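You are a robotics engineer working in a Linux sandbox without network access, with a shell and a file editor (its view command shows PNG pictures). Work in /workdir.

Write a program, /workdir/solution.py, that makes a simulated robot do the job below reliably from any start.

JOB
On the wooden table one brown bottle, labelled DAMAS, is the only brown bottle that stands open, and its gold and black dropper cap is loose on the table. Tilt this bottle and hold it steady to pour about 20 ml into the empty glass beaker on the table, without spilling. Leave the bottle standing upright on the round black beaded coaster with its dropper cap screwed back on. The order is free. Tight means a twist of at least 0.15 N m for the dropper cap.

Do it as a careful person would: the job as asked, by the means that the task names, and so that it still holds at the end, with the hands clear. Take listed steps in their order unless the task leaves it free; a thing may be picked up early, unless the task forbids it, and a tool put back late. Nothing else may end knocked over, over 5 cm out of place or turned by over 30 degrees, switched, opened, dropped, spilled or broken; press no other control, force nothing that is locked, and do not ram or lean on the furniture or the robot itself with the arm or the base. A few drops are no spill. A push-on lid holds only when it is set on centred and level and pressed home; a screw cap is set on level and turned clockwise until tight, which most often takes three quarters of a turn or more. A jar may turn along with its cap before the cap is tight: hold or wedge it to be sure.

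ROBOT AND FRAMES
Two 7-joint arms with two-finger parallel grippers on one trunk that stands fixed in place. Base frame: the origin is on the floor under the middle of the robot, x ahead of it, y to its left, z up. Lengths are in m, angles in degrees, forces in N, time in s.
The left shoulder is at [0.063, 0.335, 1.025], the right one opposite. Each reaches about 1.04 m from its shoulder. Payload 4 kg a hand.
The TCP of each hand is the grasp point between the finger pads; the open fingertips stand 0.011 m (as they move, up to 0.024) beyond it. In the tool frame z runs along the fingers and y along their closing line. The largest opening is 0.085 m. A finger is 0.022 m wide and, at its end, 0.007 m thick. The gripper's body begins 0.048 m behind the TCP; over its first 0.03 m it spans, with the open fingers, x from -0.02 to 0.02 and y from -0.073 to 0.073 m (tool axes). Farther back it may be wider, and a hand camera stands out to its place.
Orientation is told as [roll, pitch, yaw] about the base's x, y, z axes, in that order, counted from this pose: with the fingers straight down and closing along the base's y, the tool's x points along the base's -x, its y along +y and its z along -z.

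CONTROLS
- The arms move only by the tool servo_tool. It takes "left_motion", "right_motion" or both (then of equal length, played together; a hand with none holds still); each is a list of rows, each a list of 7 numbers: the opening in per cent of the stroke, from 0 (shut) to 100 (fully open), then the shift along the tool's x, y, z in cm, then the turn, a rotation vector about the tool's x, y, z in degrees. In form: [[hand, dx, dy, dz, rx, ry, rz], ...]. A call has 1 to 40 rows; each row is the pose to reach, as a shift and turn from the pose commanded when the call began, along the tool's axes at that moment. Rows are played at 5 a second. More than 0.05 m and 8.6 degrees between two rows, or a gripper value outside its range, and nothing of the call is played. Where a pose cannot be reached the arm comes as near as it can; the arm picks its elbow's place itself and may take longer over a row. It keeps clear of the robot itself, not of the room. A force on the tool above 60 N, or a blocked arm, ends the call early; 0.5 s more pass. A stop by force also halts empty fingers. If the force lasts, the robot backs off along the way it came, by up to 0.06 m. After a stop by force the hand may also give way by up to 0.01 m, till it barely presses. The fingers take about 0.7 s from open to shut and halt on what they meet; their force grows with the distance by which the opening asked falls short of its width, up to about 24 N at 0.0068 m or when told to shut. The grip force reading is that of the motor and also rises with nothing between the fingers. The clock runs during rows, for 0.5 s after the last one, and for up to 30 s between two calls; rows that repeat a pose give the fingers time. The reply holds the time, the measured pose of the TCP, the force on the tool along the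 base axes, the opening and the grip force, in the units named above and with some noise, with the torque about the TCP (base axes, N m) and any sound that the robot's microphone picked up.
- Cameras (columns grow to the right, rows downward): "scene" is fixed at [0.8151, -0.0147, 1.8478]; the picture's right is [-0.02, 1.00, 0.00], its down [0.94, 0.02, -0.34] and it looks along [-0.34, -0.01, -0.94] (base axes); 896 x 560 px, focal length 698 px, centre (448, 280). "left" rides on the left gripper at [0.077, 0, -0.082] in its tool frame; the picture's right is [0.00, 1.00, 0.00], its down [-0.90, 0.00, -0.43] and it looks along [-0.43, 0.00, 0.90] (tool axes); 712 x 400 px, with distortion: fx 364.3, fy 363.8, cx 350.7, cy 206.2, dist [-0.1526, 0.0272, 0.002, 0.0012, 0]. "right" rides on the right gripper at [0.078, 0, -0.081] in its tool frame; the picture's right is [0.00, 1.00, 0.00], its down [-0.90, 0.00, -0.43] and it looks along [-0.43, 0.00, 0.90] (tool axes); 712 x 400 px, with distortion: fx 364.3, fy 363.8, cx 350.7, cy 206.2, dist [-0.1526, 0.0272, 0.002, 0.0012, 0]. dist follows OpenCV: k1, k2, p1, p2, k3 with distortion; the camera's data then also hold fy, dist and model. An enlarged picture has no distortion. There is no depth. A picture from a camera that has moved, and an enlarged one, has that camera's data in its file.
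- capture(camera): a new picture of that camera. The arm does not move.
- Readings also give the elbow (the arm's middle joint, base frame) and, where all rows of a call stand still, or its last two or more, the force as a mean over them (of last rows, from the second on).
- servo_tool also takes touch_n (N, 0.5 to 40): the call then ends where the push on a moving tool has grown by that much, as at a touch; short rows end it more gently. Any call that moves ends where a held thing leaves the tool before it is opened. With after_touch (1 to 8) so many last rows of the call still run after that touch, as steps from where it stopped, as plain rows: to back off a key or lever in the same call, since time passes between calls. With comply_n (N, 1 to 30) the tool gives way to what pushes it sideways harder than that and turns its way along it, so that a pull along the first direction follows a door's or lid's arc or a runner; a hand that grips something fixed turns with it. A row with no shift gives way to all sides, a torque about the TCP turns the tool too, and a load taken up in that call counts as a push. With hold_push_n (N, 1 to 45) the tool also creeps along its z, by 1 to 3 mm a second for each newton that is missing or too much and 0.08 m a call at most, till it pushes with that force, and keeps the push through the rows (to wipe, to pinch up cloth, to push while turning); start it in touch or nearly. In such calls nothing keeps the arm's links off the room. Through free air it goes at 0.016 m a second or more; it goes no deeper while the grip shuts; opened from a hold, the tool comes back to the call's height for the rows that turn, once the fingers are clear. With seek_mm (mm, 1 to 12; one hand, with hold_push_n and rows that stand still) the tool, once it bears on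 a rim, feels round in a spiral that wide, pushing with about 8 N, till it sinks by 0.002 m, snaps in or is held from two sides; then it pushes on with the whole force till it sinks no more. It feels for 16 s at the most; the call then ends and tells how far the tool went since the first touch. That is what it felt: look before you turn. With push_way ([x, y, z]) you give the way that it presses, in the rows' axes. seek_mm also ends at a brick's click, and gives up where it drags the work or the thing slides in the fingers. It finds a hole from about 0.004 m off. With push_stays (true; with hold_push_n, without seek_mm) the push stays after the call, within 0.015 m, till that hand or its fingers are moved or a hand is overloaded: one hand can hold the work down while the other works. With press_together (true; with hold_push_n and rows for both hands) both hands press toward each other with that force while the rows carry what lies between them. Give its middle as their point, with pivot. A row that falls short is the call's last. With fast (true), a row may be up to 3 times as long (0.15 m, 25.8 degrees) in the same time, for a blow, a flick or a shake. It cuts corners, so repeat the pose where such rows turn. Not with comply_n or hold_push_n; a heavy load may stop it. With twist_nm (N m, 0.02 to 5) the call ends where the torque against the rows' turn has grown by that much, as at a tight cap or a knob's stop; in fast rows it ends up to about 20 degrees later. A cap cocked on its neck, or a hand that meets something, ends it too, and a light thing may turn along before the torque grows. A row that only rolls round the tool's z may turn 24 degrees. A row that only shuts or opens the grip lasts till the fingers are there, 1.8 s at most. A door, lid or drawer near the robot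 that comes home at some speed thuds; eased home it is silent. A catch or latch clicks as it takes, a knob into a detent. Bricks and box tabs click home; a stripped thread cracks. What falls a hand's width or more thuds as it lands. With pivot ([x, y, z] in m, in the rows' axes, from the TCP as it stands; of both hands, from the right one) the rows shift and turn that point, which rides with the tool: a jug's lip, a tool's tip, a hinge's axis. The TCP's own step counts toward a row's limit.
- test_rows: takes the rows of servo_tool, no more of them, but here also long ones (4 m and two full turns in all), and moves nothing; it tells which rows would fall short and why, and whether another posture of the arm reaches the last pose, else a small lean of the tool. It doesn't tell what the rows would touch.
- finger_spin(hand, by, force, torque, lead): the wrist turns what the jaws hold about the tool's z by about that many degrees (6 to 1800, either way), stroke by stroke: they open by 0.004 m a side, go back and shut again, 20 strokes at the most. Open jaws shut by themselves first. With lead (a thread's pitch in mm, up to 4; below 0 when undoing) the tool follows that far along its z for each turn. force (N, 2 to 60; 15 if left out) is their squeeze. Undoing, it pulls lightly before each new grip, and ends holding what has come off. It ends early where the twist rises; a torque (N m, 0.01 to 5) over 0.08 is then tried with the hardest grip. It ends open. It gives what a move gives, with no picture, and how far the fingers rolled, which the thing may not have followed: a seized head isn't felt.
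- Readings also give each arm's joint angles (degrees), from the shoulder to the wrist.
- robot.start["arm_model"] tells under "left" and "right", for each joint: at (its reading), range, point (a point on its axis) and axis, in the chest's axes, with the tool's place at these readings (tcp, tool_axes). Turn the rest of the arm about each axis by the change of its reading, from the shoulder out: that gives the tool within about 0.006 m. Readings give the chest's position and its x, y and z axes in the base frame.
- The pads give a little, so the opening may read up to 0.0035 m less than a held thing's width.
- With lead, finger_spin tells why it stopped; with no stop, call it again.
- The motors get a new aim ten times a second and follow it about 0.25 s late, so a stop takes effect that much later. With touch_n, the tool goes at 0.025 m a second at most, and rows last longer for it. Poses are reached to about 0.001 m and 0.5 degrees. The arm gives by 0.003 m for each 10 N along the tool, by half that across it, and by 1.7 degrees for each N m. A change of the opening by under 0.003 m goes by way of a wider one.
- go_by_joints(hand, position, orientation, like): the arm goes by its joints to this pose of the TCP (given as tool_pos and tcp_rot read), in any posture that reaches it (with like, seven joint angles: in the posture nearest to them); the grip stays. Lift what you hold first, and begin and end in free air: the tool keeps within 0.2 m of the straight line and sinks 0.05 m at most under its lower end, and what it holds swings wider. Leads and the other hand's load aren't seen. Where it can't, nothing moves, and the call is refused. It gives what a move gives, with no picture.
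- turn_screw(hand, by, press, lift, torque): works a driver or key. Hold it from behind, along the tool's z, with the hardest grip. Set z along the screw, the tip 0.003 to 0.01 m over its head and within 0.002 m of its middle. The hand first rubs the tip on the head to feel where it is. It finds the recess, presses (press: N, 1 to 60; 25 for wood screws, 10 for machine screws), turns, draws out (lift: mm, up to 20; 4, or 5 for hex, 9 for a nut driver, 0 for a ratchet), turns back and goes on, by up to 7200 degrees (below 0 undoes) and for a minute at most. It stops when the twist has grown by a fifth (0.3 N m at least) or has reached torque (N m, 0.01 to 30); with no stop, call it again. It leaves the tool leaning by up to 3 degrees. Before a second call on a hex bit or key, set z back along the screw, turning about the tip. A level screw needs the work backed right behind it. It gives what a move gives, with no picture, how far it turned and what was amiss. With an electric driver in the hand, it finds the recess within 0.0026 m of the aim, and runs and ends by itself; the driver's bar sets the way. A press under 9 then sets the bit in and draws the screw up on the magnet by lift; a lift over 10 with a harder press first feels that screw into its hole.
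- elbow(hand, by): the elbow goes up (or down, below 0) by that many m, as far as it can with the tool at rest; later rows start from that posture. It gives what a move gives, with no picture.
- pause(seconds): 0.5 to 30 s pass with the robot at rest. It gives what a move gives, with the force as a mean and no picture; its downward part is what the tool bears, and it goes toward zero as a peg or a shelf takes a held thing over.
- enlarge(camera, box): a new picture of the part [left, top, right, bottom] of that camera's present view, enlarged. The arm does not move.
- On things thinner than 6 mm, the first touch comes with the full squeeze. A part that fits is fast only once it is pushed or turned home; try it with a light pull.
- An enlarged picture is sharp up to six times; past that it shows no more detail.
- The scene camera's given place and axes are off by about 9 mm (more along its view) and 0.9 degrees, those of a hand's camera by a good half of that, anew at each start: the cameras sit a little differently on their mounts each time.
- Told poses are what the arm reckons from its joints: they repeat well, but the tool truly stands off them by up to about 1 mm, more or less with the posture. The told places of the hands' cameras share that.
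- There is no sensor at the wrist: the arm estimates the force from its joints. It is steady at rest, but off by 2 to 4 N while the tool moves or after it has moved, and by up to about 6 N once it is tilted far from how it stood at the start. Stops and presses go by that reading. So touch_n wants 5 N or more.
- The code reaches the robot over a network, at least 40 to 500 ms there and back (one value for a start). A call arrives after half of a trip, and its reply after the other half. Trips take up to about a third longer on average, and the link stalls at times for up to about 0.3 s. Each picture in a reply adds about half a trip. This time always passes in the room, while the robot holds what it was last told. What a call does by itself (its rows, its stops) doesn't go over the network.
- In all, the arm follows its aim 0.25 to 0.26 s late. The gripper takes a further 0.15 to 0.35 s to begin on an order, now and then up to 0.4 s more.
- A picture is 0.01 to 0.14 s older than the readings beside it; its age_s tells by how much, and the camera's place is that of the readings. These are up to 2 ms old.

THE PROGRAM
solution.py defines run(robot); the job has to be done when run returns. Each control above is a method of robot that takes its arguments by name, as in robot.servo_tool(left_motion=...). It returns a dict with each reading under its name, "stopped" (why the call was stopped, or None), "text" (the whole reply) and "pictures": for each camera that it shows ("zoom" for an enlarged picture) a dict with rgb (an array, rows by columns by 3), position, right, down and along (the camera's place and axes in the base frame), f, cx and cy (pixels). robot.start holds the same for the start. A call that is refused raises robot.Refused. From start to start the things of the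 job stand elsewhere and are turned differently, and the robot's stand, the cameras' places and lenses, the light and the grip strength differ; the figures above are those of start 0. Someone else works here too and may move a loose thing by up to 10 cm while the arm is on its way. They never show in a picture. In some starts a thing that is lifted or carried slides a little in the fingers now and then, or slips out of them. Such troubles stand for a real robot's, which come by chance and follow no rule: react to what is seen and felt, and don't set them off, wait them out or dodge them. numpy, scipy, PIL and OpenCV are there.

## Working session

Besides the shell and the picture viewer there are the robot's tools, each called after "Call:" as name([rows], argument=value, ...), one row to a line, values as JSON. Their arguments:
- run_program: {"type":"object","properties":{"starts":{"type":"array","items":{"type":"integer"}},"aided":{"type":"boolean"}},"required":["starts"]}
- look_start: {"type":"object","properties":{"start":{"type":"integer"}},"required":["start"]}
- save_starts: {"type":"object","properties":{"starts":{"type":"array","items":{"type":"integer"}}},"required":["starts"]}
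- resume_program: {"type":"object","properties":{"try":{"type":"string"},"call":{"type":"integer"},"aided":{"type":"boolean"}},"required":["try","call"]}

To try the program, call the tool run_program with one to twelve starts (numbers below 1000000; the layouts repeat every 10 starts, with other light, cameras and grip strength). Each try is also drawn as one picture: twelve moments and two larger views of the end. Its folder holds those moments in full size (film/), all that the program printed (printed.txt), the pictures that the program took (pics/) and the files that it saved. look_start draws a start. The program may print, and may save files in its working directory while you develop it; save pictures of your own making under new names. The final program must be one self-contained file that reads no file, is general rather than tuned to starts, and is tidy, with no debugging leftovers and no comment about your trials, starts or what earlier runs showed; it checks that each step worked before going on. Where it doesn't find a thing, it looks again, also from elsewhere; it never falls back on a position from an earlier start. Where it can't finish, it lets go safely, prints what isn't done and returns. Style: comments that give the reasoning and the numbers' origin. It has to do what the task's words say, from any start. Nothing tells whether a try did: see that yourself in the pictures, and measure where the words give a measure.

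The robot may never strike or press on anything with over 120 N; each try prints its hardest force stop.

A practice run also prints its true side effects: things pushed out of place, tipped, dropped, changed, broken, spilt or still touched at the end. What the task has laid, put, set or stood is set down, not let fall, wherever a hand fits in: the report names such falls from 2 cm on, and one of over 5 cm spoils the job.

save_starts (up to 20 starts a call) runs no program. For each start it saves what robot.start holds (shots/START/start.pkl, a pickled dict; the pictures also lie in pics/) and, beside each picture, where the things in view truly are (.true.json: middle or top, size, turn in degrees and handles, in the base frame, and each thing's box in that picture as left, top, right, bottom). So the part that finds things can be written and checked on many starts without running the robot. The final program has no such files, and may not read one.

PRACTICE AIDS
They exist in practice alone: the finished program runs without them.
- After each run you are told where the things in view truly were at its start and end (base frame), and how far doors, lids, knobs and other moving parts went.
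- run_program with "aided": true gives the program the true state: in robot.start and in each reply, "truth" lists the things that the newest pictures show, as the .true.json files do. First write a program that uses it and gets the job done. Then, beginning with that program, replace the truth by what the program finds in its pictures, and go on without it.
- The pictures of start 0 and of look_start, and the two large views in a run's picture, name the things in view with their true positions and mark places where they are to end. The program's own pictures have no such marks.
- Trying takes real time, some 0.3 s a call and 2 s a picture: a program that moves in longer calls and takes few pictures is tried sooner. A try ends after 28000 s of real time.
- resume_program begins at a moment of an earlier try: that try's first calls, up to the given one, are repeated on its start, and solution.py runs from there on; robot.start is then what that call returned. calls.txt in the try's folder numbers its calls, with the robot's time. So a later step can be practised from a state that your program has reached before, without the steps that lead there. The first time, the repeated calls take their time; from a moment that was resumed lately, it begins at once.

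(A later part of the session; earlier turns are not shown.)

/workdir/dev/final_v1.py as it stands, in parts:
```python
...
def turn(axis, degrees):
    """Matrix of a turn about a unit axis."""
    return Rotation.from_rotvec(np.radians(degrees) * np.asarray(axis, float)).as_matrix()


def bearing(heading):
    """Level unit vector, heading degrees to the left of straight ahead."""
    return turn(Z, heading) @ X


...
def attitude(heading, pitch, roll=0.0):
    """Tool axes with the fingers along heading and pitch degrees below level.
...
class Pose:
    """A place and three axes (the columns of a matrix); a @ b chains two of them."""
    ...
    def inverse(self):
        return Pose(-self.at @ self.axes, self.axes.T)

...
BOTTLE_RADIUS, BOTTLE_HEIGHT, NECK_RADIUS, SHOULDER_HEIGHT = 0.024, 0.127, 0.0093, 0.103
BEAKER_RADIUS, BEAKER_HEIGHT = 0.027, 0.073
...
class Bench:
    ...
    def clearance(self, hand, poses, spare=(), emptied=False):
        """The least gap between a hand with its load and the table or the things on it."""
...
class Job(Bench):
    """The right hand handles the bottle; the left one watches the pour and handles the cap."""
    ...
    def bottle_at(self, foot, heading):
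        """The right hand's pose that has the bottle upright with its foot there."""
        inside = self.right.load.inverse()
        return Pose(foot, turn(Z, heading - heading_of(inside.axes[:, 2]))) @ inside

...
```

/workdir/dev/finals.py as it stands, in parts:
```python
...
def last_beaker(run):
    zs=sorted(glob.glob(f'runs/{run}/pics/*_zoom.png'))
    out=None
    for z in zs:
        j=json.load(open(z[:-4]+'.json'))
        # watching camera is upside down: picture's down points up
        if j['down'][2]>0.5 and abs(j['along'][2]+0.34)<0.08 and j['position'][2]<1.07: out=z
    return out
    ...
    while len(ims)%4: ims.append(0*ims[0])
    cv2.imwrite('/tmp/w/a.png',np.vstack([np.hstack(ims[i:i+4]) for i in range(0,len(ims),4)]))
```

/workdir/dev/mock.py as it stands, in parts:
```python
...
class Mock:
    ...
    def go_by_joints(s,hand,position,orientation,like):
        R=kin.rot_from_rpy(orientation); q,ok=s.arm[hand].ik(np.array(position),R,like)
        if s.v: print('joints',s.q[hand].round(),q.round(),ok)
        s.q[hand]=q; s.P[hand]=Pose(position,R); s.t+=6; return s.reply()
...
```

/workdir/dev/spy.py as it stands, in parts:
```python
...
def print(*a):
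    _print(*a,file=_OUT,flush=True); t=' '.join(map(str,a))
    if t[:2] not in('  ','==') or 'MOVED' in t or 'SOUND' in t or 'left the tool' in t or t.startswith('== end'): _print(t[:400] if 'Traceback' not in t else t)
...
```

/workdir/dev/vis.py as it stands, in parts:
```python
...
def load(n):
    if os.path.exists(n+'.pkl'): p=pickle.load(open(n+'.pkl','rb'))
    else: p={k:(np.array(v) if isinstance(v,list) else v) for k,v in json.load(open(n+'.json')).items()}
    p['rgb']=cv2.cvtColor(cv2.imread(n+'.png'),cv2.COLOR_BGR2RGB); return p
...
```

```bash
cd /workdir && cat > solution.py <<'E'
def run(robot):
    for l in robot.start['text'].split('\n'):
        if 'force' not in l and 'torque' not in l: print(l)
    try:
        r=robot.go_by_joints(hand='right',position=[0.58,-0.16,1.16],orientation=[0,75,-150],like=[0,5,0,127,48,-34,-35])
        print(r['right_joint angles'],r['time_s'])
    except robot.Refused as e: print('refused',e)
E
python3 - <<'E'
import pickle,glob,numpy as np
for r in sorted(glob.glob('/workdir/runs/020_*')+glob.glob('/workdir/runs/016_*')):
    log=[e for e in pickle.load(open(r+'/log.pkl','rb')) if 'rep' in e]
    k=[i for i,e in enumerate(log) if e['name']=='go_by_joints'][0]
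    f=lambda a:np.round(a).astype(int).tolist()
    print(r[-7:],log[k]['args']['hand'],k,f(log[0]['rep']['right_joint angles']),f(log[k-1]['rep']['right_joint angles']),f(log[k]['rep']['right_joint angles']),log[0]['rep']['left_tool_pos'],log[0]['rep']['right_tool_pos'])
E
grep -c go_by_joints runs/02[12]_*/calls.txt | tr '\n' ' '
```

```text
start44 right 4 [30, 5, -1, 64, 0, 111, 148] [38, -3, 21, 92, -8, 57, 15] [3, 3, -1, 128, 48, -34, -36] [0.3347, 0.1714, 1.224] [0.3428, -0.1551, 1.2467]
start45 right 4 [34, 10, -2, 62, 0, 107, 143] [60, -4, 41, 92, -4, 58, 12] [8, 3, 4, 128, 48, -35, -36] [0.3313, 0.1789, 1.2476] [0.36, -0.1084, 1.224]
start46 right 4 [30, 7, -4, 66, 1, 107, 146] [51, -4, 32, 92, -6, 57, 14] [7, 3, 3, 128, 48, -34, -35] [0.3171, 0.2028, 1.2245] [0.3521, -0.1329, 1.2238]
start47 right 4 [31, 4, 0, 70, 0, 106, 149] [26, -3, 10, 91, -8, 58, 16] [9, 3, 5, 128, 49, -34, -37] [0.3278, 0.1852, 1.2239] [0.3398, -0.1611, 1.2237]
start48 right 4 [28, 1, -1, 72, 0, 106, 151] [22, -2, 6, 91, -9, 58, 17] [6, 3, 2, 127, 49, -34, -36] [0.3579, 0.1154, 1.2237] [0.332, -0.1771, 1.2244]
start49 right 4 [31, 9, -4, 58, 1, 114, 146] [43, -4, 26, 92, -8, 57, 16] [6, 3, 2, 127, 49, -34, -36] [0.3296, 0.1811, 1.2238] [0.3513, -0.1352, 1.2571]
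start50 right 4 [31, 8, -4, 65, 1, 107, 145] [50, -4, 32, 91, -6, 58, 14] [6, 3, 2, 127, 48, -33, -36] [0.3566, 0.1218, 1.2513] [0.3552, -0.1267, 1.2236]
start51 right 4 [32, 11, -6, 55, 1, 114, 143] [43, -3, 26, 92, -6, 57, 14] [6, 3, 1, 128, 48, -34, -36] [0.3202, 0.1958, 1.2236] [0.3576, -0.115, 1.2571]
start52 right 4 [32, 9, -4, 64, 0, 107, 144] [54, -4, 36, 92, -5, 57, 14] [8, 3, 4, 128, 49, -34, -37] [0.3231, 0.1923, 1.2239] [0.357, -0.1186, 1.2242]
start53 right 4 [30, 7, -4, 66, 1, 107, 146] [51, -4, 33, 92, -6, 58, 15] [6, 3, 2, 128, 48, -34, -36] [0.3416, 0.1573, 1.2241] [0.3522, -0.1318, 1.2238]
start54 right 4 [32, 8, -3, 64, 0, 107, 145] [54, -4, 36, 91, -5, 58, 13] [6, 3, 2, 128, 48, -34, -36] [0.3444, 0.1512, 1.2242] [0.3557, -0.1221, 1.2242]
start55 right 4 [36, 11, -2, 61, 0, 108, 142] [50, -4, 32, 91, -6, 58, 15] [5, 3, 0, 127, 49, -34, -36] [0.3271, 0.185, 1.2243] [0.3633, -0.0987, 1.2239]
start36 right 4 [29, 5, -3, 68, 0, 107, 148] [41, -3, 24, 91, -7, 58, 15] [5, 3, 1, 127, 48, -33, -36] [0.327, 0.1861, 1.2502] [0.345, -0.1502, 1.2242]
start60 right 4 [31, 8, -3, 66, 0, 107, 145] [57, -4, 38, 92, -5, 58, 14] [8, 3, 4, 128, 48, -34, -36] [0.3525, 0.1315, 1.2243] [0.353, -0.1294, 1.2244]
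start65 right 4 [32, 4, 0, 69, 0, 106, 148] [37, -3, 20, 92, -8, 57, 15] [1, 3, -3, 127, 48, -34, -36] [0.334, 0.172, 1.2233] [0.3429, -0.1532, 1.2231]
start88 right 4 [29, 6, -3, 61, 0, 113, 148] [50, -4, 32, 91, -7, 58, 15] [9, 3, 4, 128, 48, -34, -36] [0.3443, 0.1516, 1.2248] [0.3424, -0.1551, 1.2583]
start90 right 4 [32, 8, -3, 65, 0, 107, 145] [55, -4, 37, 91, -6, 58, 14] [5, 3, 1, 128, 48, -34, -36] [0.3389, 0.1631, 1.224] [0.3544, -0.1256, 1.2241]
start91 right 4 [34, 12, -5, 60, 1, 108, 141] [56, -4, 37, 92, -5, 57, 14] [8, 3, 4, 127, 50, -34, -37] [0.3318, 0.178, 1.2243] [0.3648, -0.0932, 1.2241]
start92 right 4 [36, 14, -4, 58, 1, 108, 140] [48, -4, 30, 91, -6, 58, 14] [5, 3, 0, 128, 48, -34, -35] [0.3423, 0.1547, 1.2504] [0.3678, -0.079, 1.2241]
start93 right 4 [30, 6, -3, 67, 0, 107, 146] [39, -3, 22, 91, -8, 58, 16] [6, 3, 2, 128, 48, -34, -35] [0.3276, 0.1845, 1.2243] [0.3499, -0.1389, 1.2243]
start94 right 4 [31, 4, 0, 70, 0, 106, 149] [27, -3, 11, 91, -9, 58, 17] [8, 3, 4, 128, 48, -35, -36] [0.3412, 0.158, 1.2241] [0.3424, -0.1566, 1.2241]
start95 right 4 [32, 5, -1, 68, 0, 107, 148] [40, -3, 22, 91, -7, 58, 16] [4, 3, 0, 127, 49, -34, -36] [0.325, 0.1898, 1.2241] [0.3463, -0.1473, 1.2243]
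start97 right 4 [29, 5, -4, 68, 0, 106, 148] [46, -4, 29, 91, -7, 58, 15] [3, 3, -2, 127, 48, -34, -36] [0.3337, 0.1741, 1.2237] [0.3451, -0.15, 1.2239]
start99 right 4 [31, 4, 0, 69, 0, 106, 148] [36, -3, 19, 91, -8, 58, 16] [3, 3, -1, 127, 48, -34, -36] [0.3447, 0.151, 1.2243] [0.3433, -0.1534, 1.2243]
runs/021_start100/calls.txt:5 runs/021_start101/calls.txt:4 runs/021_start102/calls.txt:5 runs/021_start103/calls.txt:5 runs/021_start104/calls.txt:5 runs/021_start105/calls.txt:5 runs/021_start106/calls.txt:6 runs/021_start107/calls.txt:5 runs/021_start108/calls.txt:6 runs/021_start109/calls.txt:6 runs/022_start157908/calls.txt:5 runs/022_start265883/calls.txt:5 runs/022_start27771/calls.txt:6 runs/022_start3456/calls.txt:5 runs/022_start399996/calls.txt:6 runs/022_start48210/calls.txt:6 runs/022_start501234/calls.txt:6 runs/022_start640219/calls.txt:5 runs/022_start730451/calls.txt:5 runs/022_start88765/calls.txt:5 runs/022_start912347/calls.txt:2 runs/022_start9172/calls.txt:5 
```

Call:
resume_program(try="022_start912347", call=4)

```text
start 912347: the program ran to its end; ended at 16 s after 1 calls; force stops 0; side effects: none; picture: runs/026_start912347/film.png
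truly, at the start (base frame, m): dropper bottle middle [0.82, 0.05, 1.003], turned -90.0 degrees; glass beaker middle [0.86, -0.1, 0.977], turned -90.0 degrees; beaded black coaster middle [0.678, -0.088, 0.951], turned 8.0 degrees; dropper cap middle [0.727, 0.11, 0.955], turned -90.0 degrees
truly, at the end (base frame, m): dropper bottle middle [0.82, 0.05, 1.003], turned -90.0 degrees; glass beaker middle [0.86, -0.1, 0.977], turned -90.0 degrees; beaded black coaster middle [0.678, -0.088, 0.951], turned 8.0 degrees; dropper cap middle [0.727, 0.11, 0.955], turned -90.0 degrees; short plastic pipette middle [0.883, -0.244, 0.945], turned 16.0 degrees; short plastic pipette middle [0.926, -0.247, 0.945], turned 6.0 degrees; long glass funnel middle [0.965, -0.151, 1.043], turned -90.0 degrees; small glass funnel middle [0.975, -0.089, 0.985], turned -90.0 degrees
time_s: 10.2
left_tool_pos: [0.3567, 0.1183, 1.2533]
left_tcp_rot: [0.0, 0.1, 0.0]
left_width: 0.0851
left_joint angles: [24.8, 11.1, -14.9, 55.9, 3.1, 113.4, 141.8]
left_elbow: [0.1341, 0.3018, 1.438]
right_tool_pos: [0.5798, -0.1602, 1.1599]
right_tcp_rot: [0.6, 74.8, -149.2]
right_width: 0.0851
right_joint angles: [110.7, -31.3, 81.5, 129.0, -21.6, -22.5, 50.2]
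right_elbow: [0.1461, -0.5251, 1.3881]
right joints allow a turn about the tool's z of: [320.0, -210.0]
chest position: [0.0002, -0.0, 1.0248]
chest axes: [[1.0, 0.0, 0.0], [0.0, 1.0, 0.0], [0.0, 0.0, 1.0]]
[3.4, 3.4, -0.8, 127.6, 47.8, -34.4, -35.2] 15.8
```

Call:
resume_program(try="022_start912347", call=3)

```text
start 912347: the program ran to its end; ended at 8 s after 1 calls; force stops 0; side effects: none; picture: runs/027_start912347/film.png
truly, at the start (base frame, m): dropper bottle middle [0.82, 0.05, 1.003], turned -90.0 degrees; glass beaker middle [0.86, -0.1, 0.977], turned -90.0 degrees; beaded black coaster middle [0.678, -0.088, 0.951], turned 8.0 degrees; dropper cap middle [0.727, 0.11, 0.955], turned -90.0 degrees
truly, at the end (base frame, m): dropper bottle middle [0.82, 0.05, 1.003], turned -90.0 degrees; glass beaker middle [0.86, -0.1, 0.977], turned -90.0 degrees; beaded black coaster middle [0.678, -0.088, 0.951], turned 8.0 degrees; dropper cap middle [0.727, 0.11, 0.955], turned -90.0 degrees
time_s: 7.5
left_tool_pos: [0.3567, 0.1183, 1.2533]
left_tcp_rot: [0.0, 0.1, 0.0]
left_width: 0.0851
left_joint angles: [24.8, 11.1, -14.9, 55.9, 3.0, 113.4, 141.8]
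left_elbow: [0.1341, 0.3018, 1.438]
right_tool_pos: [0.5002, -0.1594, 1.2]
right_tcp_rot: [0.0, 35.0, -149.7]
right_width: 0.0851
right_joint angles: [52.3, -3.7, 34.2, 91.6, -6.2, 57.4, 14.6]
right_elbow: [0.0511, -0.3531, 1.4451]
right joints allow a turn about the tool's z of: [190.0, -220.0]
chest position: [0.0002, -0.0, 1.0248]
chest axes: [[1.0, 0.0, 0.0], [0.0, 1.0, 0.0], [0.0, 0.0, 1.0]]
refused it found no way there; nothing moved
```

```bash
cd /workdir && cp dev/final_v1.py solution.py && cat > dev/seq.py <<'E'
import sys,glob,json,cv2,numpy as np
rows=[]
for run in sys.argv[1:]:
    ims=[]
    for z in sorted(glob.glob(f'runs/{run}/pics/*_zoom.png')):
        j=json.load(open(z[:-4]+'.json'))
        if j['down'][2]>0.5 and abs(j['along'][2]+0.34)<0.08 and j['position'][2]<1.07:
            im=cv2.imread(z)[::-1,::-1]; h,w=im.shape[:2]
            im=cv2.resize(im[:,int(w*.35):],(240,208),interpolation=cv2.INTER_AREA)
            cv2.putText(im,run[9:]+' '+z.split('/')[-1][:3],(3,14),0,0.45,(0,255,255),1); ims.append(im)
    ims=ims[-16:]
    while len(ims)%8: ims.append(0*ims[0])
    rows+=[np.hstack(ims[i:i+8]) for i in range(0,len(ims),8)]
cv2.imwrite('/tmp/w/a.png',np.vstack(rows))
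E
python3 dev/seq.py 022_start157908 022_start48210 022_start265883
```

```text
(no output)
```

View /tmp/w/a.png

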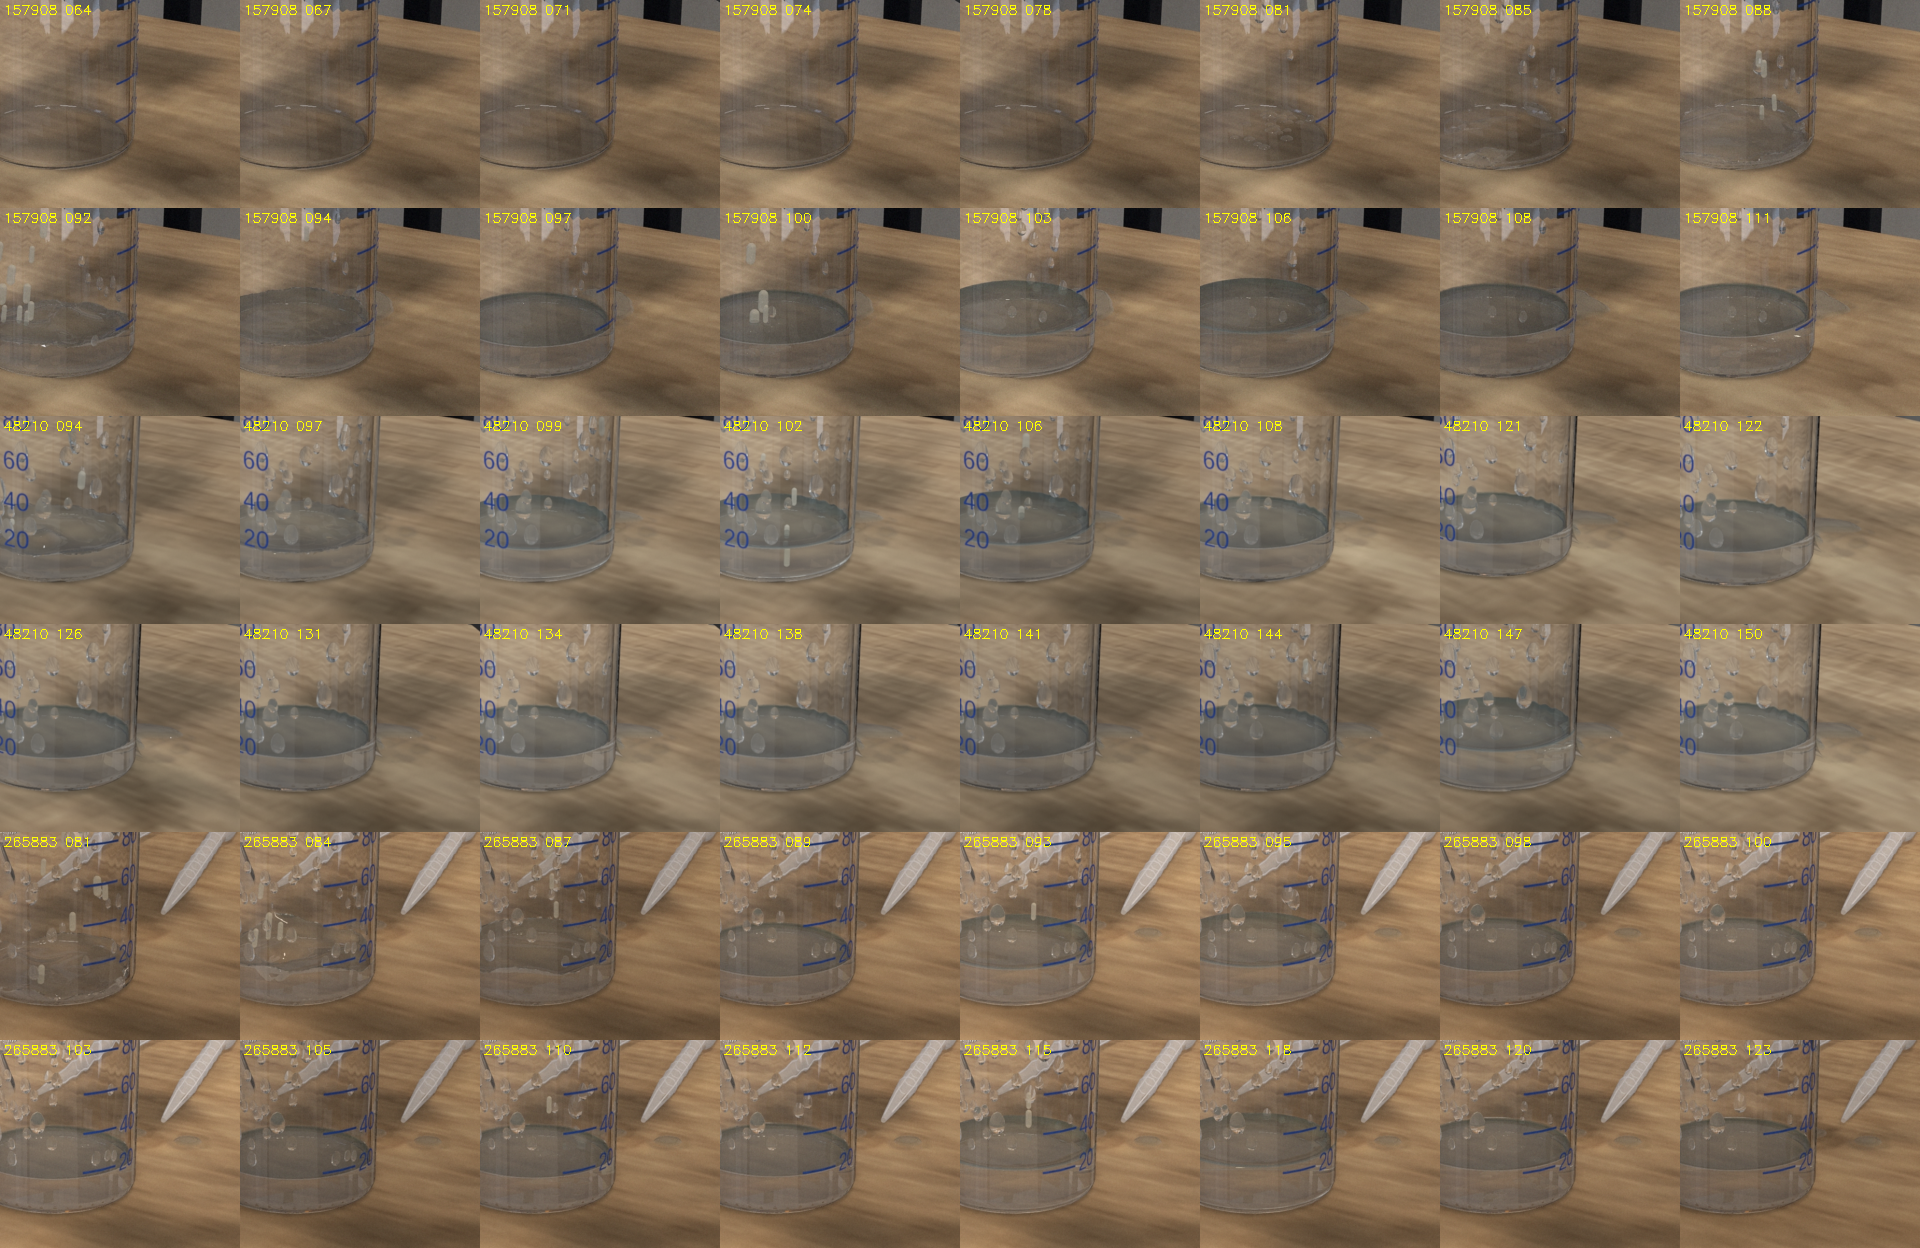

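```bash
cd /workdir && cat > dev/rseq.py <<'E'
import sys,glob,json,cv2,numpy as np
ims=[]
for a in sys.argv[1:]:
    run,lo,hi=a.split(':')
    for z in sorted(glob.glob(f'runs/{run}/pics/*_right.png')):
        n=int(z.split('/')[-1][:3])
        if int(lo)<=n<=int(hi):
            im=cv2.rotate(cv2.imread(z),cv2.ROTATE_90_COUNTERCLOCKWISE)[250:700,:]
            im=cv2.resize(im,None,fx=0.95,fy=0.95)
            cv2.putText(im,run[9:]+' %d'%n,(3,14),0,0.5,(0,255,255),1); ims.append(im)
while len(ims)%5: ims.append(0*ims[0])
cv2.imwrite('/tmp/w/a.png',np.vstack([np.hstack(ims[i:i+5]) for i in range(0,len(ims),5)]))
E
python3 dev/rseq.py 022_start157908:80:102 022_start265883:76:93
```

```text
(no output)
```

View /tmp/w/a.png

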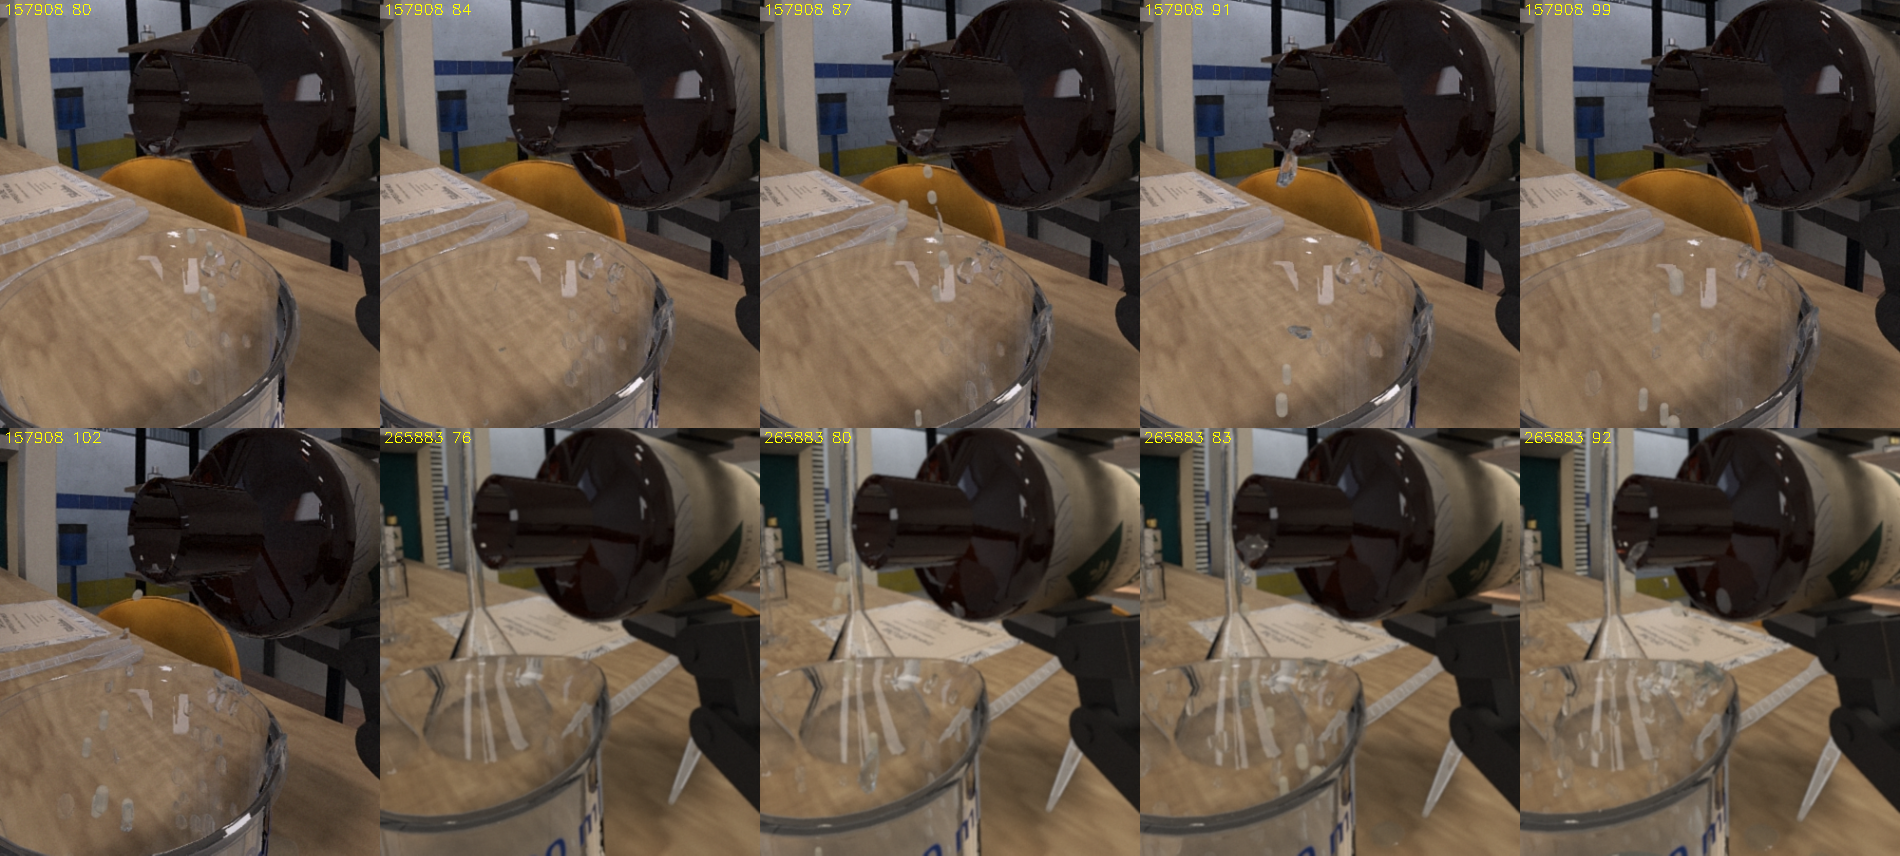

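```bash
cd /workdir && cat > /tmp/w/cl.py <<'E'
import sys; sys.path.insert(0,'/workdir/dev')
from final_v1 import *
class R: start={'right_width':0.0455,'left_width':0.085}
j=Job(R()); j.things={'beaker':Pose([0.8,-0.1,0.94])}
r=j.right; r.holds=None
def pp(short,rise,heading,tilt):
    spout, steep = bearing(heading + 90), np.cos(np.radians(tilt))
    lip = (j.things["beaker"].at - (short + 0.1 * max(steep - 0.3, 0)) * spout
           + (BEAKER_HEIGHT + rise + BOTTLE_HEIGHT * max(steep - 0.15, 0)) * Z)
    upright = j.bottle_at(-BOTTLE_HEIGHT * Z - NECK_RADIUS * spout, heading)
    return Pose(lip, turn(bearing(heading), -tilt)) @ upright
for short,rise in((0.008,0.025),(0.002,0.025),(0.0,0.025),(-0.003,0.025)):
  for slide in(0,0.006,0.012):
    r.load=Pose([0,0,0.067+slide],attitude(0,15)).inverse()
    print(short,rise,slide,[round(1000*j.clearance(r,[pp(short,rise,0,t)]),1) for t in(45,57,68,72,76,80,84,88)])
E
python3 /tmp/w/cl.py; grep -h "beaker\b.*\[" runs/020_*/spy.txt | head -14; grep -h -i "level\|tilt" runs/020_start90/spy.txt | head -30 | cut -c1-200
```

```text
0.008 0.025 0 [np.float64(26.2), np.float64(11.0), np.float64(7.6), np.float64(6.1), np.float64(8.6), np.float64(11.9), np.float64(15.2), np.float64(18.6)]
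0.008 0.025 0.006 [np.float64(24.0), np.float64(13.7), np.float64(3.8), np.float64(2.4), np.float64(4.5), np.float64(7.4), np.float64(10.5), np.float64(13.6)]
0.008 0.025 0.012 [np.float64(27.6), np.float64(11.7), np.float64(0.6), np.float64(-0.5), np.float64(1.0), np.float64(3.4), np.float64(6.1), np.float64(9.0)]
0.002 0.025 0 [np.float64(22.5), np.float64(10.4), np.float64(3.5), np.float64(2.2), np.float64(4.4), np.float64(7.3), np.float64(10.4), np.float64(13.6)]
0.002 0.025 0.006 [np.float64(23.6), np.float64(10.6), np.float64(0.4), np.float64(-0.7), np.float64(0.9), np.float64(3.3), np.float64(6.1), np.float64(9.0)]
0.002 0.025 0.012 [np.float64(22.8), np.float64(11.7), np.float64(-1.9), np.float64(-2.6), np.float64(-1.6), np.float64(0.1), np.float64(2.2), np.float64(4.7)]
0.0 0.025 0 [np.float64(20.9), np.float64(10.4), np.float64(2.3), np.float64(1.1), np.float64(3.1), np.float64(5.9), np.float64(8.9), np.float64(12.0)]
0.0 0.025 0.006 [np.float64(23.6), np.float64(9.2), np.float64(-0.6), np.float64(-1.5), np.float64(-0.1), np.float64(2.1), np.float64(4.7), np.float64(7.5)]
0.0 0.025 0.012 [np.float64(21.3), np.float64(11.7), np.float64(-2.5), np.float64(-2.9), np.float64(-2.2), np.float64(-0.8), np.float64(1.1), np.float64(3.4)]
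-0.003 0.025 0 [np.float64(19.4), np.float64(10.4), np.float64(0.7), np.float64(-0.4), np.float64(1.4), np.float64(3.9), np.float64(6.7), np.float64(9.7)]
-0.003 0.025 0.006 [np.float64(22.2), np.float64(8.4), np.float64(-1.7), np.float64(-2.4), np.float64(-1.3), np.float64(0.5), np.float64(2.8), np.float64(5.4)]
-0.003 0.025 0.012 [np.float64(21.0), np.float64(11.2), np.float64(-3.0), np.float64(-3.2), np.float64(-2.9), np.float64(-1.9), np.float64(-0.4), np.float64(1.7)]
  [1 0s] note {'bottle': array([4. , 1. , 0.5]), 'beaker': array([ 6. ,  0. , -0.5]), 'coaster': array([ 4. ,  2. , -0.5]), 'cap': array([ 3.5,  2.7, -0.5])}
  [38 77s] beaker [ 1.2  0.6 -0.3] [ 0.8112 -0.0494  0.943 ]
  [188 377s] note {'coaster': array([ 6. , -1. , -0.3]), 'beaker': array([-1. ,  0. , -0.3])}
  [1 0s] note {'bottle': array([-29. ,  -3. ,   0.5]), 'beaker': array([-33. ,  -6. ,  -0.5]), 'coaster': array([-34. ,  -4. ,  -0.5]), 'cap': array([-38.5,  -3.3,  -0.5])}
  [40 74s] beaker [ 0.2 -0.6  0.3] [ 0.6792 -0.1586  0.9412]
  [179 330s] note {'coaster': array([3. , 2. , 0.3]), 'beaker': array([-2. ,  2. ,  0.3])}
  [1 0s] note {'bottle': array([16. ,  7. ,  0.5]), 'beaker': array([12. ,  4. , -0.5]), 'coaster': array([16. ,  7. , -0.5]), 'cap': array([13.8,  7.5, -0.5])}
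  [70 109s] beaker [-2.1 -0.6 -1.9] [ 0.6449 -0.2536  0.9397]
  [234 388s] note {'coaster': array([-0. ,  1. , -1.9]), 'beaker': array([-3. ,  2. , -1.9])}
  [1 0s] note {'bottle': array([-7. , 13. ,  0.5]), 'beaker': array([-9. , 18. , -0.5]), 'coaster': array([-7. , 16. , -0.5]), 'cap': array([-6.8, 12.7, -0.5])}
  [42 72s] beaker [ 0.2 -0.5  0.6] [ 0.7162 -0.2025  0.9421]
  [192 347s] note {'coaster': array([1. , 3. , 0.6]), 'beaker': array([-1. ,  4. ,  0.6])}
  [1 0s] note {'bottle': array([-8. ,  1. ,  0.5]), 'beaker': array([-10. ,   4. ,  -0.5]), 'coaster': array([-6. ,  7. , -0.5]), 'cap': array([-8.4,  5.4, -0.5])}
  [40 86s] beaker [-0.8 -0.8 -0.2] [ 0.6782 -0.1588  0.9406]
  [44 94s] tilt 68.03 level 0.0 0.0c(0.01 0.07 0.07)
  [47 99s] tilt 73.15 level 0.0 0.0c(0.01 0.08 0.06)
  [50 104s] tilt 76.61 level 0.0 0.0c(0.01 0.09 0.06)
  [53 109s] tilt 78.94 level 0.0 0.0c(0.01 0.08 0.07)
  [56 114s] tilt 80.87 level 0.0 0.0c(0.01 0.08 0.07)
  [59 118s] tilt 82.33 level 0.0 0.0c(0.01 0.08 0.07)
  [62 123s] tilt 83.52 level 0.0 0.0c(0.01 0.08 0.07)
  [65 127s] tilt 84.73 level 0.0 0.0c(0.01 0.09 0.06)
  [68 131s] tilt 85.92 level 2.7 2.7(0.06 0.06 0.07)
  [75 145s] tilt 86.77 level 9.5 9.9(0.10 0.11 0.03) 9.9(0.12 0.05 0.07) 9.5c(0.16 0.22 0.12)
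  [80 154s] tilt 87.86 level 14.7 16.7(0.12 0.14 0.06) 14.7c(0.16 0.26 0.12)
  [85 162s] tilt 88.49 level 17.2 18.5(0.12 0.11 0.12) 17.2c(0.15 0.21 0.11)
  [88 165s] tilt 88.83 level 17.4 17.4c(0.14 0.22 0.11)
  [95 178s] tilt 89.29 level 21.7 23.5(0.08 0.09 0.11) 24.8(0.07 0.05 0.14) 21.7c(0.10 0.19 0.10)
  [97 184s] tilt 0.23 level 21.7 21.7c(0.08 0.18 0.10)
```

```bash
cd /workdir && for r in runs/016_* runs/020_*; do echo -n "${r:5} "; grep "level" $r/spy.txt | tail -3 | sed 's/.*tilt //' | cut -c1-110 | tr '\n' '|'; echo; done; for r in runs/016_* runs/020_*; do grep "level" $r/spy.txt | grep -v "level 0.0" | head -1 | sed 's/.*tilt //; s/ level.*//' | tr '\n' ' '; done
```

```text
016_start44 88.54 level 17.9 20.5(0.14 0.11 0.10) 17.9c(0.16 0.22 0.10)|89.19 level 21.4 23.0(0.11 0.11 0.08) 21.4c(0.13 0.23 0.09)|0.23 level 21.5 21.5c(0.12 0.22 0.09)|
016_start45 88.56 level 16.0 17.8(0.16 0.10 0.12) 16.0c(0.18 0.18 0.11)|89.02 level 19.0 20.3(0.15 0.06 0.10) 19.0(0.17 0.14 0.10) 19.0(0.17 0.14 0.10) 19.0(0.17 0.14 0.10) 19.0(0.17|0.43 level 19.2 19.2(0.15 0.13 0.10) 19.2(0.15 0.13 0.10) 19.2(0.15 0.13 0.10) 19.2(0.15 0.13 0.10) 19.0(0.15 |
016_start46 88.88 level 18.7 17.9(0.07 0.05 0.06) 18.7c(0.13 0.22 0.11)|89.38 level 23.7 22.8(0.08 0.13 0.12) 23.7c(0.08 0.15 0.11)|0.10 level 21.4 21.4c(0.09 0.27 0.11)|
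016_start47 89.11 level 18.8 18.8c(0.14 0.23 0.09)|89.48 level 22.4 23.1(0.09 0.13 0.10) 24.4(0.09 0.14 0.11) 22.4c(0.11 0.26 0.10)|0.05 level 22.4 22.4c(0.10 0.26 0.10)|
016_start48 88.58 level 18.3 18.3c(0.13 0.24 0.12)|88.58 level 19.2 21.2(0.09 0.09 0.12) 19.2c(0.12 0.23 0.13)|0.30 level 19.4 19.4c(0.11 0.23 0.13)|
016_start49 88.72 level 16.9 19.0(0.12 0.12 0.10) 16.9c(0.16 0.21 0.11)|89.24 level 21.9 21.9c(0.11 0.16 0.14)|0.05 level 19.2 19.2c(0.12 0.18 0.11)|
016_start50 88.62 level 17.4 18.3(0.11 0.10 0.08) 17.4c(0.15 0.24 0.12)|89.15 level 19.2 21.2(0.09 0.11 0.10) 19.2c(0.12 0.19 0.11)|0.27 level 19.4 19.4c(0.11 0.18 0.11)|
016_start51 88.49 level 16.9 16.9c(0.17 0.25 0.10)|88.49 level 19.0 21.2(0.15 0.13 0.11) 19.0c(0.16 0.22 0.11)|0.62 level 19.0 19.0c(0.15 0.24 0.11)|
016_start52 88.84 level 18.1 19.2(0.20 0.13 0.11) 18.1c(0.21 0.17 0.11)|89.21 level 19.0 19.0c(0.20 0.18 0.12)|0.30 level 19.2 19.2c(0.19 0.19 0.12)|
016_start53 88.74 level 18.8 18.8c(0.14 0.24 0.12)|88.74 level 21.9 21.9c(0.10 0.18 0.12)|0.52 level 19.0 19.0(0.13 0.12 0.13) 19.2(0.13 0.13 0.13) 19.2(0.13 0.12 0.13) 19.0(0.13 0.12 0.13) 19.2(0.13 |
016_start54 88.87 level 18.1 18.7(0.13 0.10 0.06) 18.1c(0.17 0.19 0.09)|88.77 level 20.3 19.0(0.15 0.10 0.10) 20.3(0.15 0.13 0.11) 20.3(0.15 0.13 0.11) 20.3(0.15 0.13 0.11) 20.3(0.15|0.08 level 20.3 20.3(0.13 0.13 0.11) 20.3(0.13 0.13 0.11) 20.3(0.13 0.13 0.11) 20.3(0.13 0.14 0.11) 20.3(0.13 |
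016_start55 89.23 level 18.8 20.6(0.14 0.06 0.10) 18.8c(0.16 0.16 0.11)|89.23 level 21.2 22.3(0.12 0.07 0.11) 21.2c(0.14 0.16 0.10)|0.33 level 21.4 21.4(0.13 0.14 0.11) 21.4(0.13 0.15 0.11) 21.4(0.13 0.15 0.11) 21.4(0.13 0.15 0.11) 21.4c(0.13|
020_start36 88.70 level 17.6 17.6c(0.16 0.24 0.09)|89.09 level 20.6 21.9(0.12 0.12 0.09) 20.6c(0.14 0.22 0.09)|0.10 level 20.3 20.3c(0.13 0.23 0.09)|
020_start60 88.21 level 15.4 16.7(0.12 0.08 0.11) 15.4c(0.16 0.27 0.11)|88.76 level 19.6 21.4(0.11 0.15 0.13) 22.6(0.09 0.10 0.13) 19.6c(0.13 0.23 0.11)|0.28 level 19.7 19.7c(0.11 0.23 0.11)|
020_start65 87.41 level 14.4 14.2(0.15 0.04 0.09) 14.4c(0.18 0.20 0.10)|88.50 level 19.4 19.7(0.15 0.11 0.09) 21.0(0.14 0.11 0.09) 19.4c(0.16 0.18 0.09)|0.34 level 19.4 19.4c(0.14 0.16 0.09)|
020_start88 88.56 level 17.6 20.3(0.11 0.07 0.09) 19.7(0.10 0.11 0.13) 17.6c(0.14 0.23 0.13)|88.75 level 20.1 22.1(0.09 0.08 0.14) 22.1(0.08 0.07 0.14) 20.1c(0.11 0.24 0.13)|0.16 level 20.1 20.1c(0.10 0.23 0.13)|
020_start90 88.83 level 17.4 17.4c(0.14 0.22 0.11)|89.29 level 21.7 23.5(0.08 0.09 0.11) 24.8(0.07 0.05 0.14) 21.7c(0.10 0.19 0.10)|0.23 level 21.7 21.7c(0.08 0.18 0.10)|
020_start91 88.38 level 18.3 18.1(0.15 0.13 0.09) 20.3(0.14 0.06 0.11) 18.3c(0.16 0.19 0.10)|89.03 level 20.6 21.9(0.12 0.13 0.09) 20.6c(0.14 0.26 0.10)|0.10 level 21.0 21.0c(0.12 0.26 0.11)|
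020_start92 88.06 level 12.7 12.7(0.11 0.06 0.03) 12.7c(0.15 0.24 0.12)|88.60 level 18.7 21.2(0.10 -0.00 0.10) 19.0(0.08 0.08 0.09) 20.8(0.07 0.05 0.10) 18.7c(0.13 0.20 0.11)|0.23 level 18.8 18.8c(0.10 0.20 0.11)|
020_start93 88.72 level 17.4 20.3(0.15 0.14 0.11) 17.4c(0.16 0.27 0.09)|89.23 level 21.7 21.7c(0.13 0.17 0.12)|0.03 level 19.9 19.9c(0.14 0.20 0.10)|
020_start94 88.05 level 17.4 17.4c(0.19 0.25 0.14)|88.59 level 21.4 21.4c(0.16 0.15 0.11)|0.28 level 19.4 19.4c(0.16 0.20 0.14)|
020_start95 87.94 level 13.1 12.4(0.12 0.03 0.07) 13.1c(0.16 0.18 0.11)|88.62 level 18.7 18.5(0.12 0.04 0.11) 18.7c(0.15 0.17 0.10)|0.13 level 18.8 18.8c(0.13 0.15 0.11)|
020_start97 88.47 level 17.9 17.9c(0.14 0.22 0.12)|88.91 level 20.3 21.9(0.10 0.12 0.13) 20.3c(0.12 0.19 0.12)|0.10 level 20.5 20.5c(0.11 0.20 0.12)|
020_start99 87.56 level 14.0 12.7(0.11 0.04 0.03) 16.3(0.12 0.08 0.03) 14.0c(0.16 0.19 0.09)|88.52 level 19.6 19.0(0.13 0.12 0.09) 21.4(0.11 0.11 0.06) 19.6(0.13 0.05 0.11) 19.7(0.14 0.04 0.11) 19.6(0.13|0.40 level 19.7 19.7(0.12 0.04 0.11) 19.7(0.12 0.04 0.11) 19.7(0.12 0.04 0.12) 19.7(0.12 0.04 0.12) 19.7(0.12 |
85.36 86.79 85.77 85.50 86.88 84.96 86.80 85.58 85.47 85.65 85.84 85.90 85.61 85.44 85.76 85.48 85.92 84.59 85.91 85.66 85.80 87.02 85.68 85.72 
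```

```bash
cd /workdir && python3 - <<'E'
import pickle,glob,numpy as np,collections
D=collections.defaultdict(list)
for r in sorted(glob.glob('/workdir/runs/020_*')+glob.glob('/workdir/runs/01[5-9]_*')):
    try: log=[e for e in pickle.load(open(r+'/log.pkl','rb')) if 'rep' in e]
    except: continue
    for i,e in enumerate(log):
        if e['name']=='go_by_joints':
            a=e['args']; h=a['hand']
            D[(h,tuple(a['like']),round(a['position'][1],2))].append((np.array(e['rep'][h+'_joint angles'])-a['like'],e['rep']['time_s']-log[i-1]['rep']['time_s']))
for k,v in D.items():
    d=np.array([x[0] for x in v]); print(k,len(v),'\n   ',d.min(0).round(),d.max(0).round(),np.round(np.percentile([x[1] for x in v],[0,50,100]),1))
E
```

```text
('right', (0, 5, 0, 127, 48, -34, -35), -0.16) 68 
    [-1. -2. -5.  0. -1. -1. -2.] [11. -2.  7.  1.  2.  1.  0.] [5.3 5.4 5.8]
('left', (-65, 45, -134, 88, 58, 85, -28), 0.28) 153 
    [ -1. -89.   2.  -1.  -4.  -4.   0.] [175.  -1. 179.   2.  -1.  -2.   2.] [ 0.7  6.9 12.6]
('left', (7, -8, 13, 89, -20, 63, -124), 0.28) 52 
    [-32.  11. -16.  -9. -25.  22.  20.] [-16.  12.   2.  -8. -23.  24.  22.] [ 0.9 13.3 15.1]
('left', (-65, 45, -134, 88, 58, 85, -28), 0.12) 61 
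    [ 18. -18.  18.  -4.  -7. -13. -12.] [ 20. -16.  20.  -3.  -4. -11. -10.] [0.8 7.1 8.6]
('left', (-65, 45, -134, 88, 58, 85, -28), 0.1) 3 
    [ 22. -19.  23.  -5.  -7. -13. -12.] [ 23. -19.  23.  -5.  -6. -13. -12.] [0.9 1.  1.1]
```

```bash
cd /workdir && python3 - <<'E'
import pickle,glob,numpy as np,collections
f=lambda a:np.round(a).astype(int).tolist()
for r in sorted(glob.glob('/workdir/runs/020_*')+glob.glob('/workdir/runs/01[3-9]_*')):
    try: log=[e for e in pickle.load(open(r+'/log.pkl','rb')) if 'rep' in e]
    except: continue
    for i,e in enumerate(log):
        if e['name']=='go_by_joints':
            a=e['args']; h=a['hand']; d=np.array(e['rep'][h+'_joint angles'])-a['like']
            if np.abs(d).max()>50: print(r[-11:],e['n'],h,f(log[i-1]['rep'][h+'_joint angles']),'->',f(e['rep'][h+'_joint angles']),round(e['rep']['time_s']-log[i-1]['rep']['time_s'],1),log[i-1]['rep']['right_tool_pos'])
# what the left arm's joints are just before a change to LOOKOUT
n=0
for r in sorted(glob.glob('/workdir/runs/020_*')):
    log=[e for e in pickle.load(open(r+'/log.pkl','rb')) if 'rep' in e]
    print(r[-7:],[f(log[i-1]['rep']['left_joint angles']) for i,e in enumerate(log) if e['name']=='go_by_joints' and e['args']['hand']=='left'])
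E
```

```text
018_start65 34 left [53, -14, 45, 90, -3, 60, 175] -> [110, -44, 45, 90, 54, 82, -27] 11.1 [0.6392, 0.1495, 1.0454]
start36 [[90, -25, 80, 82, -9, 72, 175], [1, -8, 8, 90, -23, 63, -122], [-72, 39, -128, 88, 49, 76, -42], [-33, -5, -51, 84, -9, 57, 70]]
start60 [[-70, 45, -119, 78, 29, 76, 145], [-2, -8, 5, 89, -23, 64, -122], [-72, 40, -129, 88, 49, 76, -41], [-34, -5, -52, 84, -8, 58, 70]]
start65 [[90, -25, 79, 82, -9, 72, 175], [-12, 3, 12, 81, -45, 86, -102], [10, -8, 15, 90, -20, 62, -124], [-71, 40, -128, 88, 50, 76, -41], [-46, -7, -60, 85, -14, 57, 115]]
start88 [[-66, 49, -124, 78, 36, 80, 140], [7, -8, 13, 88, -21, 64, -124], [-71, 40, -128, 87, 50, 77, -41], [-39, -6, -56, 84, -11, 57, 100]]
start90 [[-68, 47, -121, 79, 32, 78, 142], [-6, -7, 3, 89, -24, 64, -120], [-71, 39, -129, 88, 50, 77, -42], [-37, -6, -54, 85, -11, 57, 88]]
start91 [[90, -25, 79, 81, -9, 72, 175], [4, -8, 11, 89, -22, 63, -122], [-71, 39, -128, 87, 50, 77, -41], [-42, -6, -58, 84, -12, 57, 101]]
start92 [[-72, 44, -117, 79, 26, 75, 147], [0, -8, 8, 89, -23, 64, -121], [-71, 39, -128, 88, 49, 76, -41], [-40, -6, -57, 85, -12, 57, 89]]
start93 [[90, -25, 79, 82, -9, 72, 175], [2, -8, 10, 89, -22, 63, -122], [-71, 39, -128, 87, 49, 76, -41], [-37, -6, -54, 84, -10, 57, 88]]
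start94 [[-69, 46, -120, 78, 30, 77, 144], [-17, 4, 6, 80, -44, 86, -103], [6, -8, 11, 89, -21, 63, -131], [-70, 40, -128, 87, 50, 78, -42], [-36, -5, -54, 84, -9, 57, 84]]
start95 [[90, -25, 79, 82, -9, 72, 175], [14, -9, 18, 90, -19, 62, -125], [-71, 39, -128, 87, 49, 76, -41], [-39, -6, -56, 85, -11, 57, 88]]
start97 [[90, -25, 79, 82, -9, 72, 175], [4, -8, 10, 89, -22, 63, -123], [-71, 40, -129, 88, 50, 76, -42], [-37, -5, -54, 84, -10, 57, 85]]
start99 [[-69, 47, -121, 79, 32, 77, 142], [-2, -8, 6, 89, -23, 64, -122], [-71, 40, -129, 88, 50, 76, -41], [-41, -6, -57, 85, -11, 57, 88]]
```

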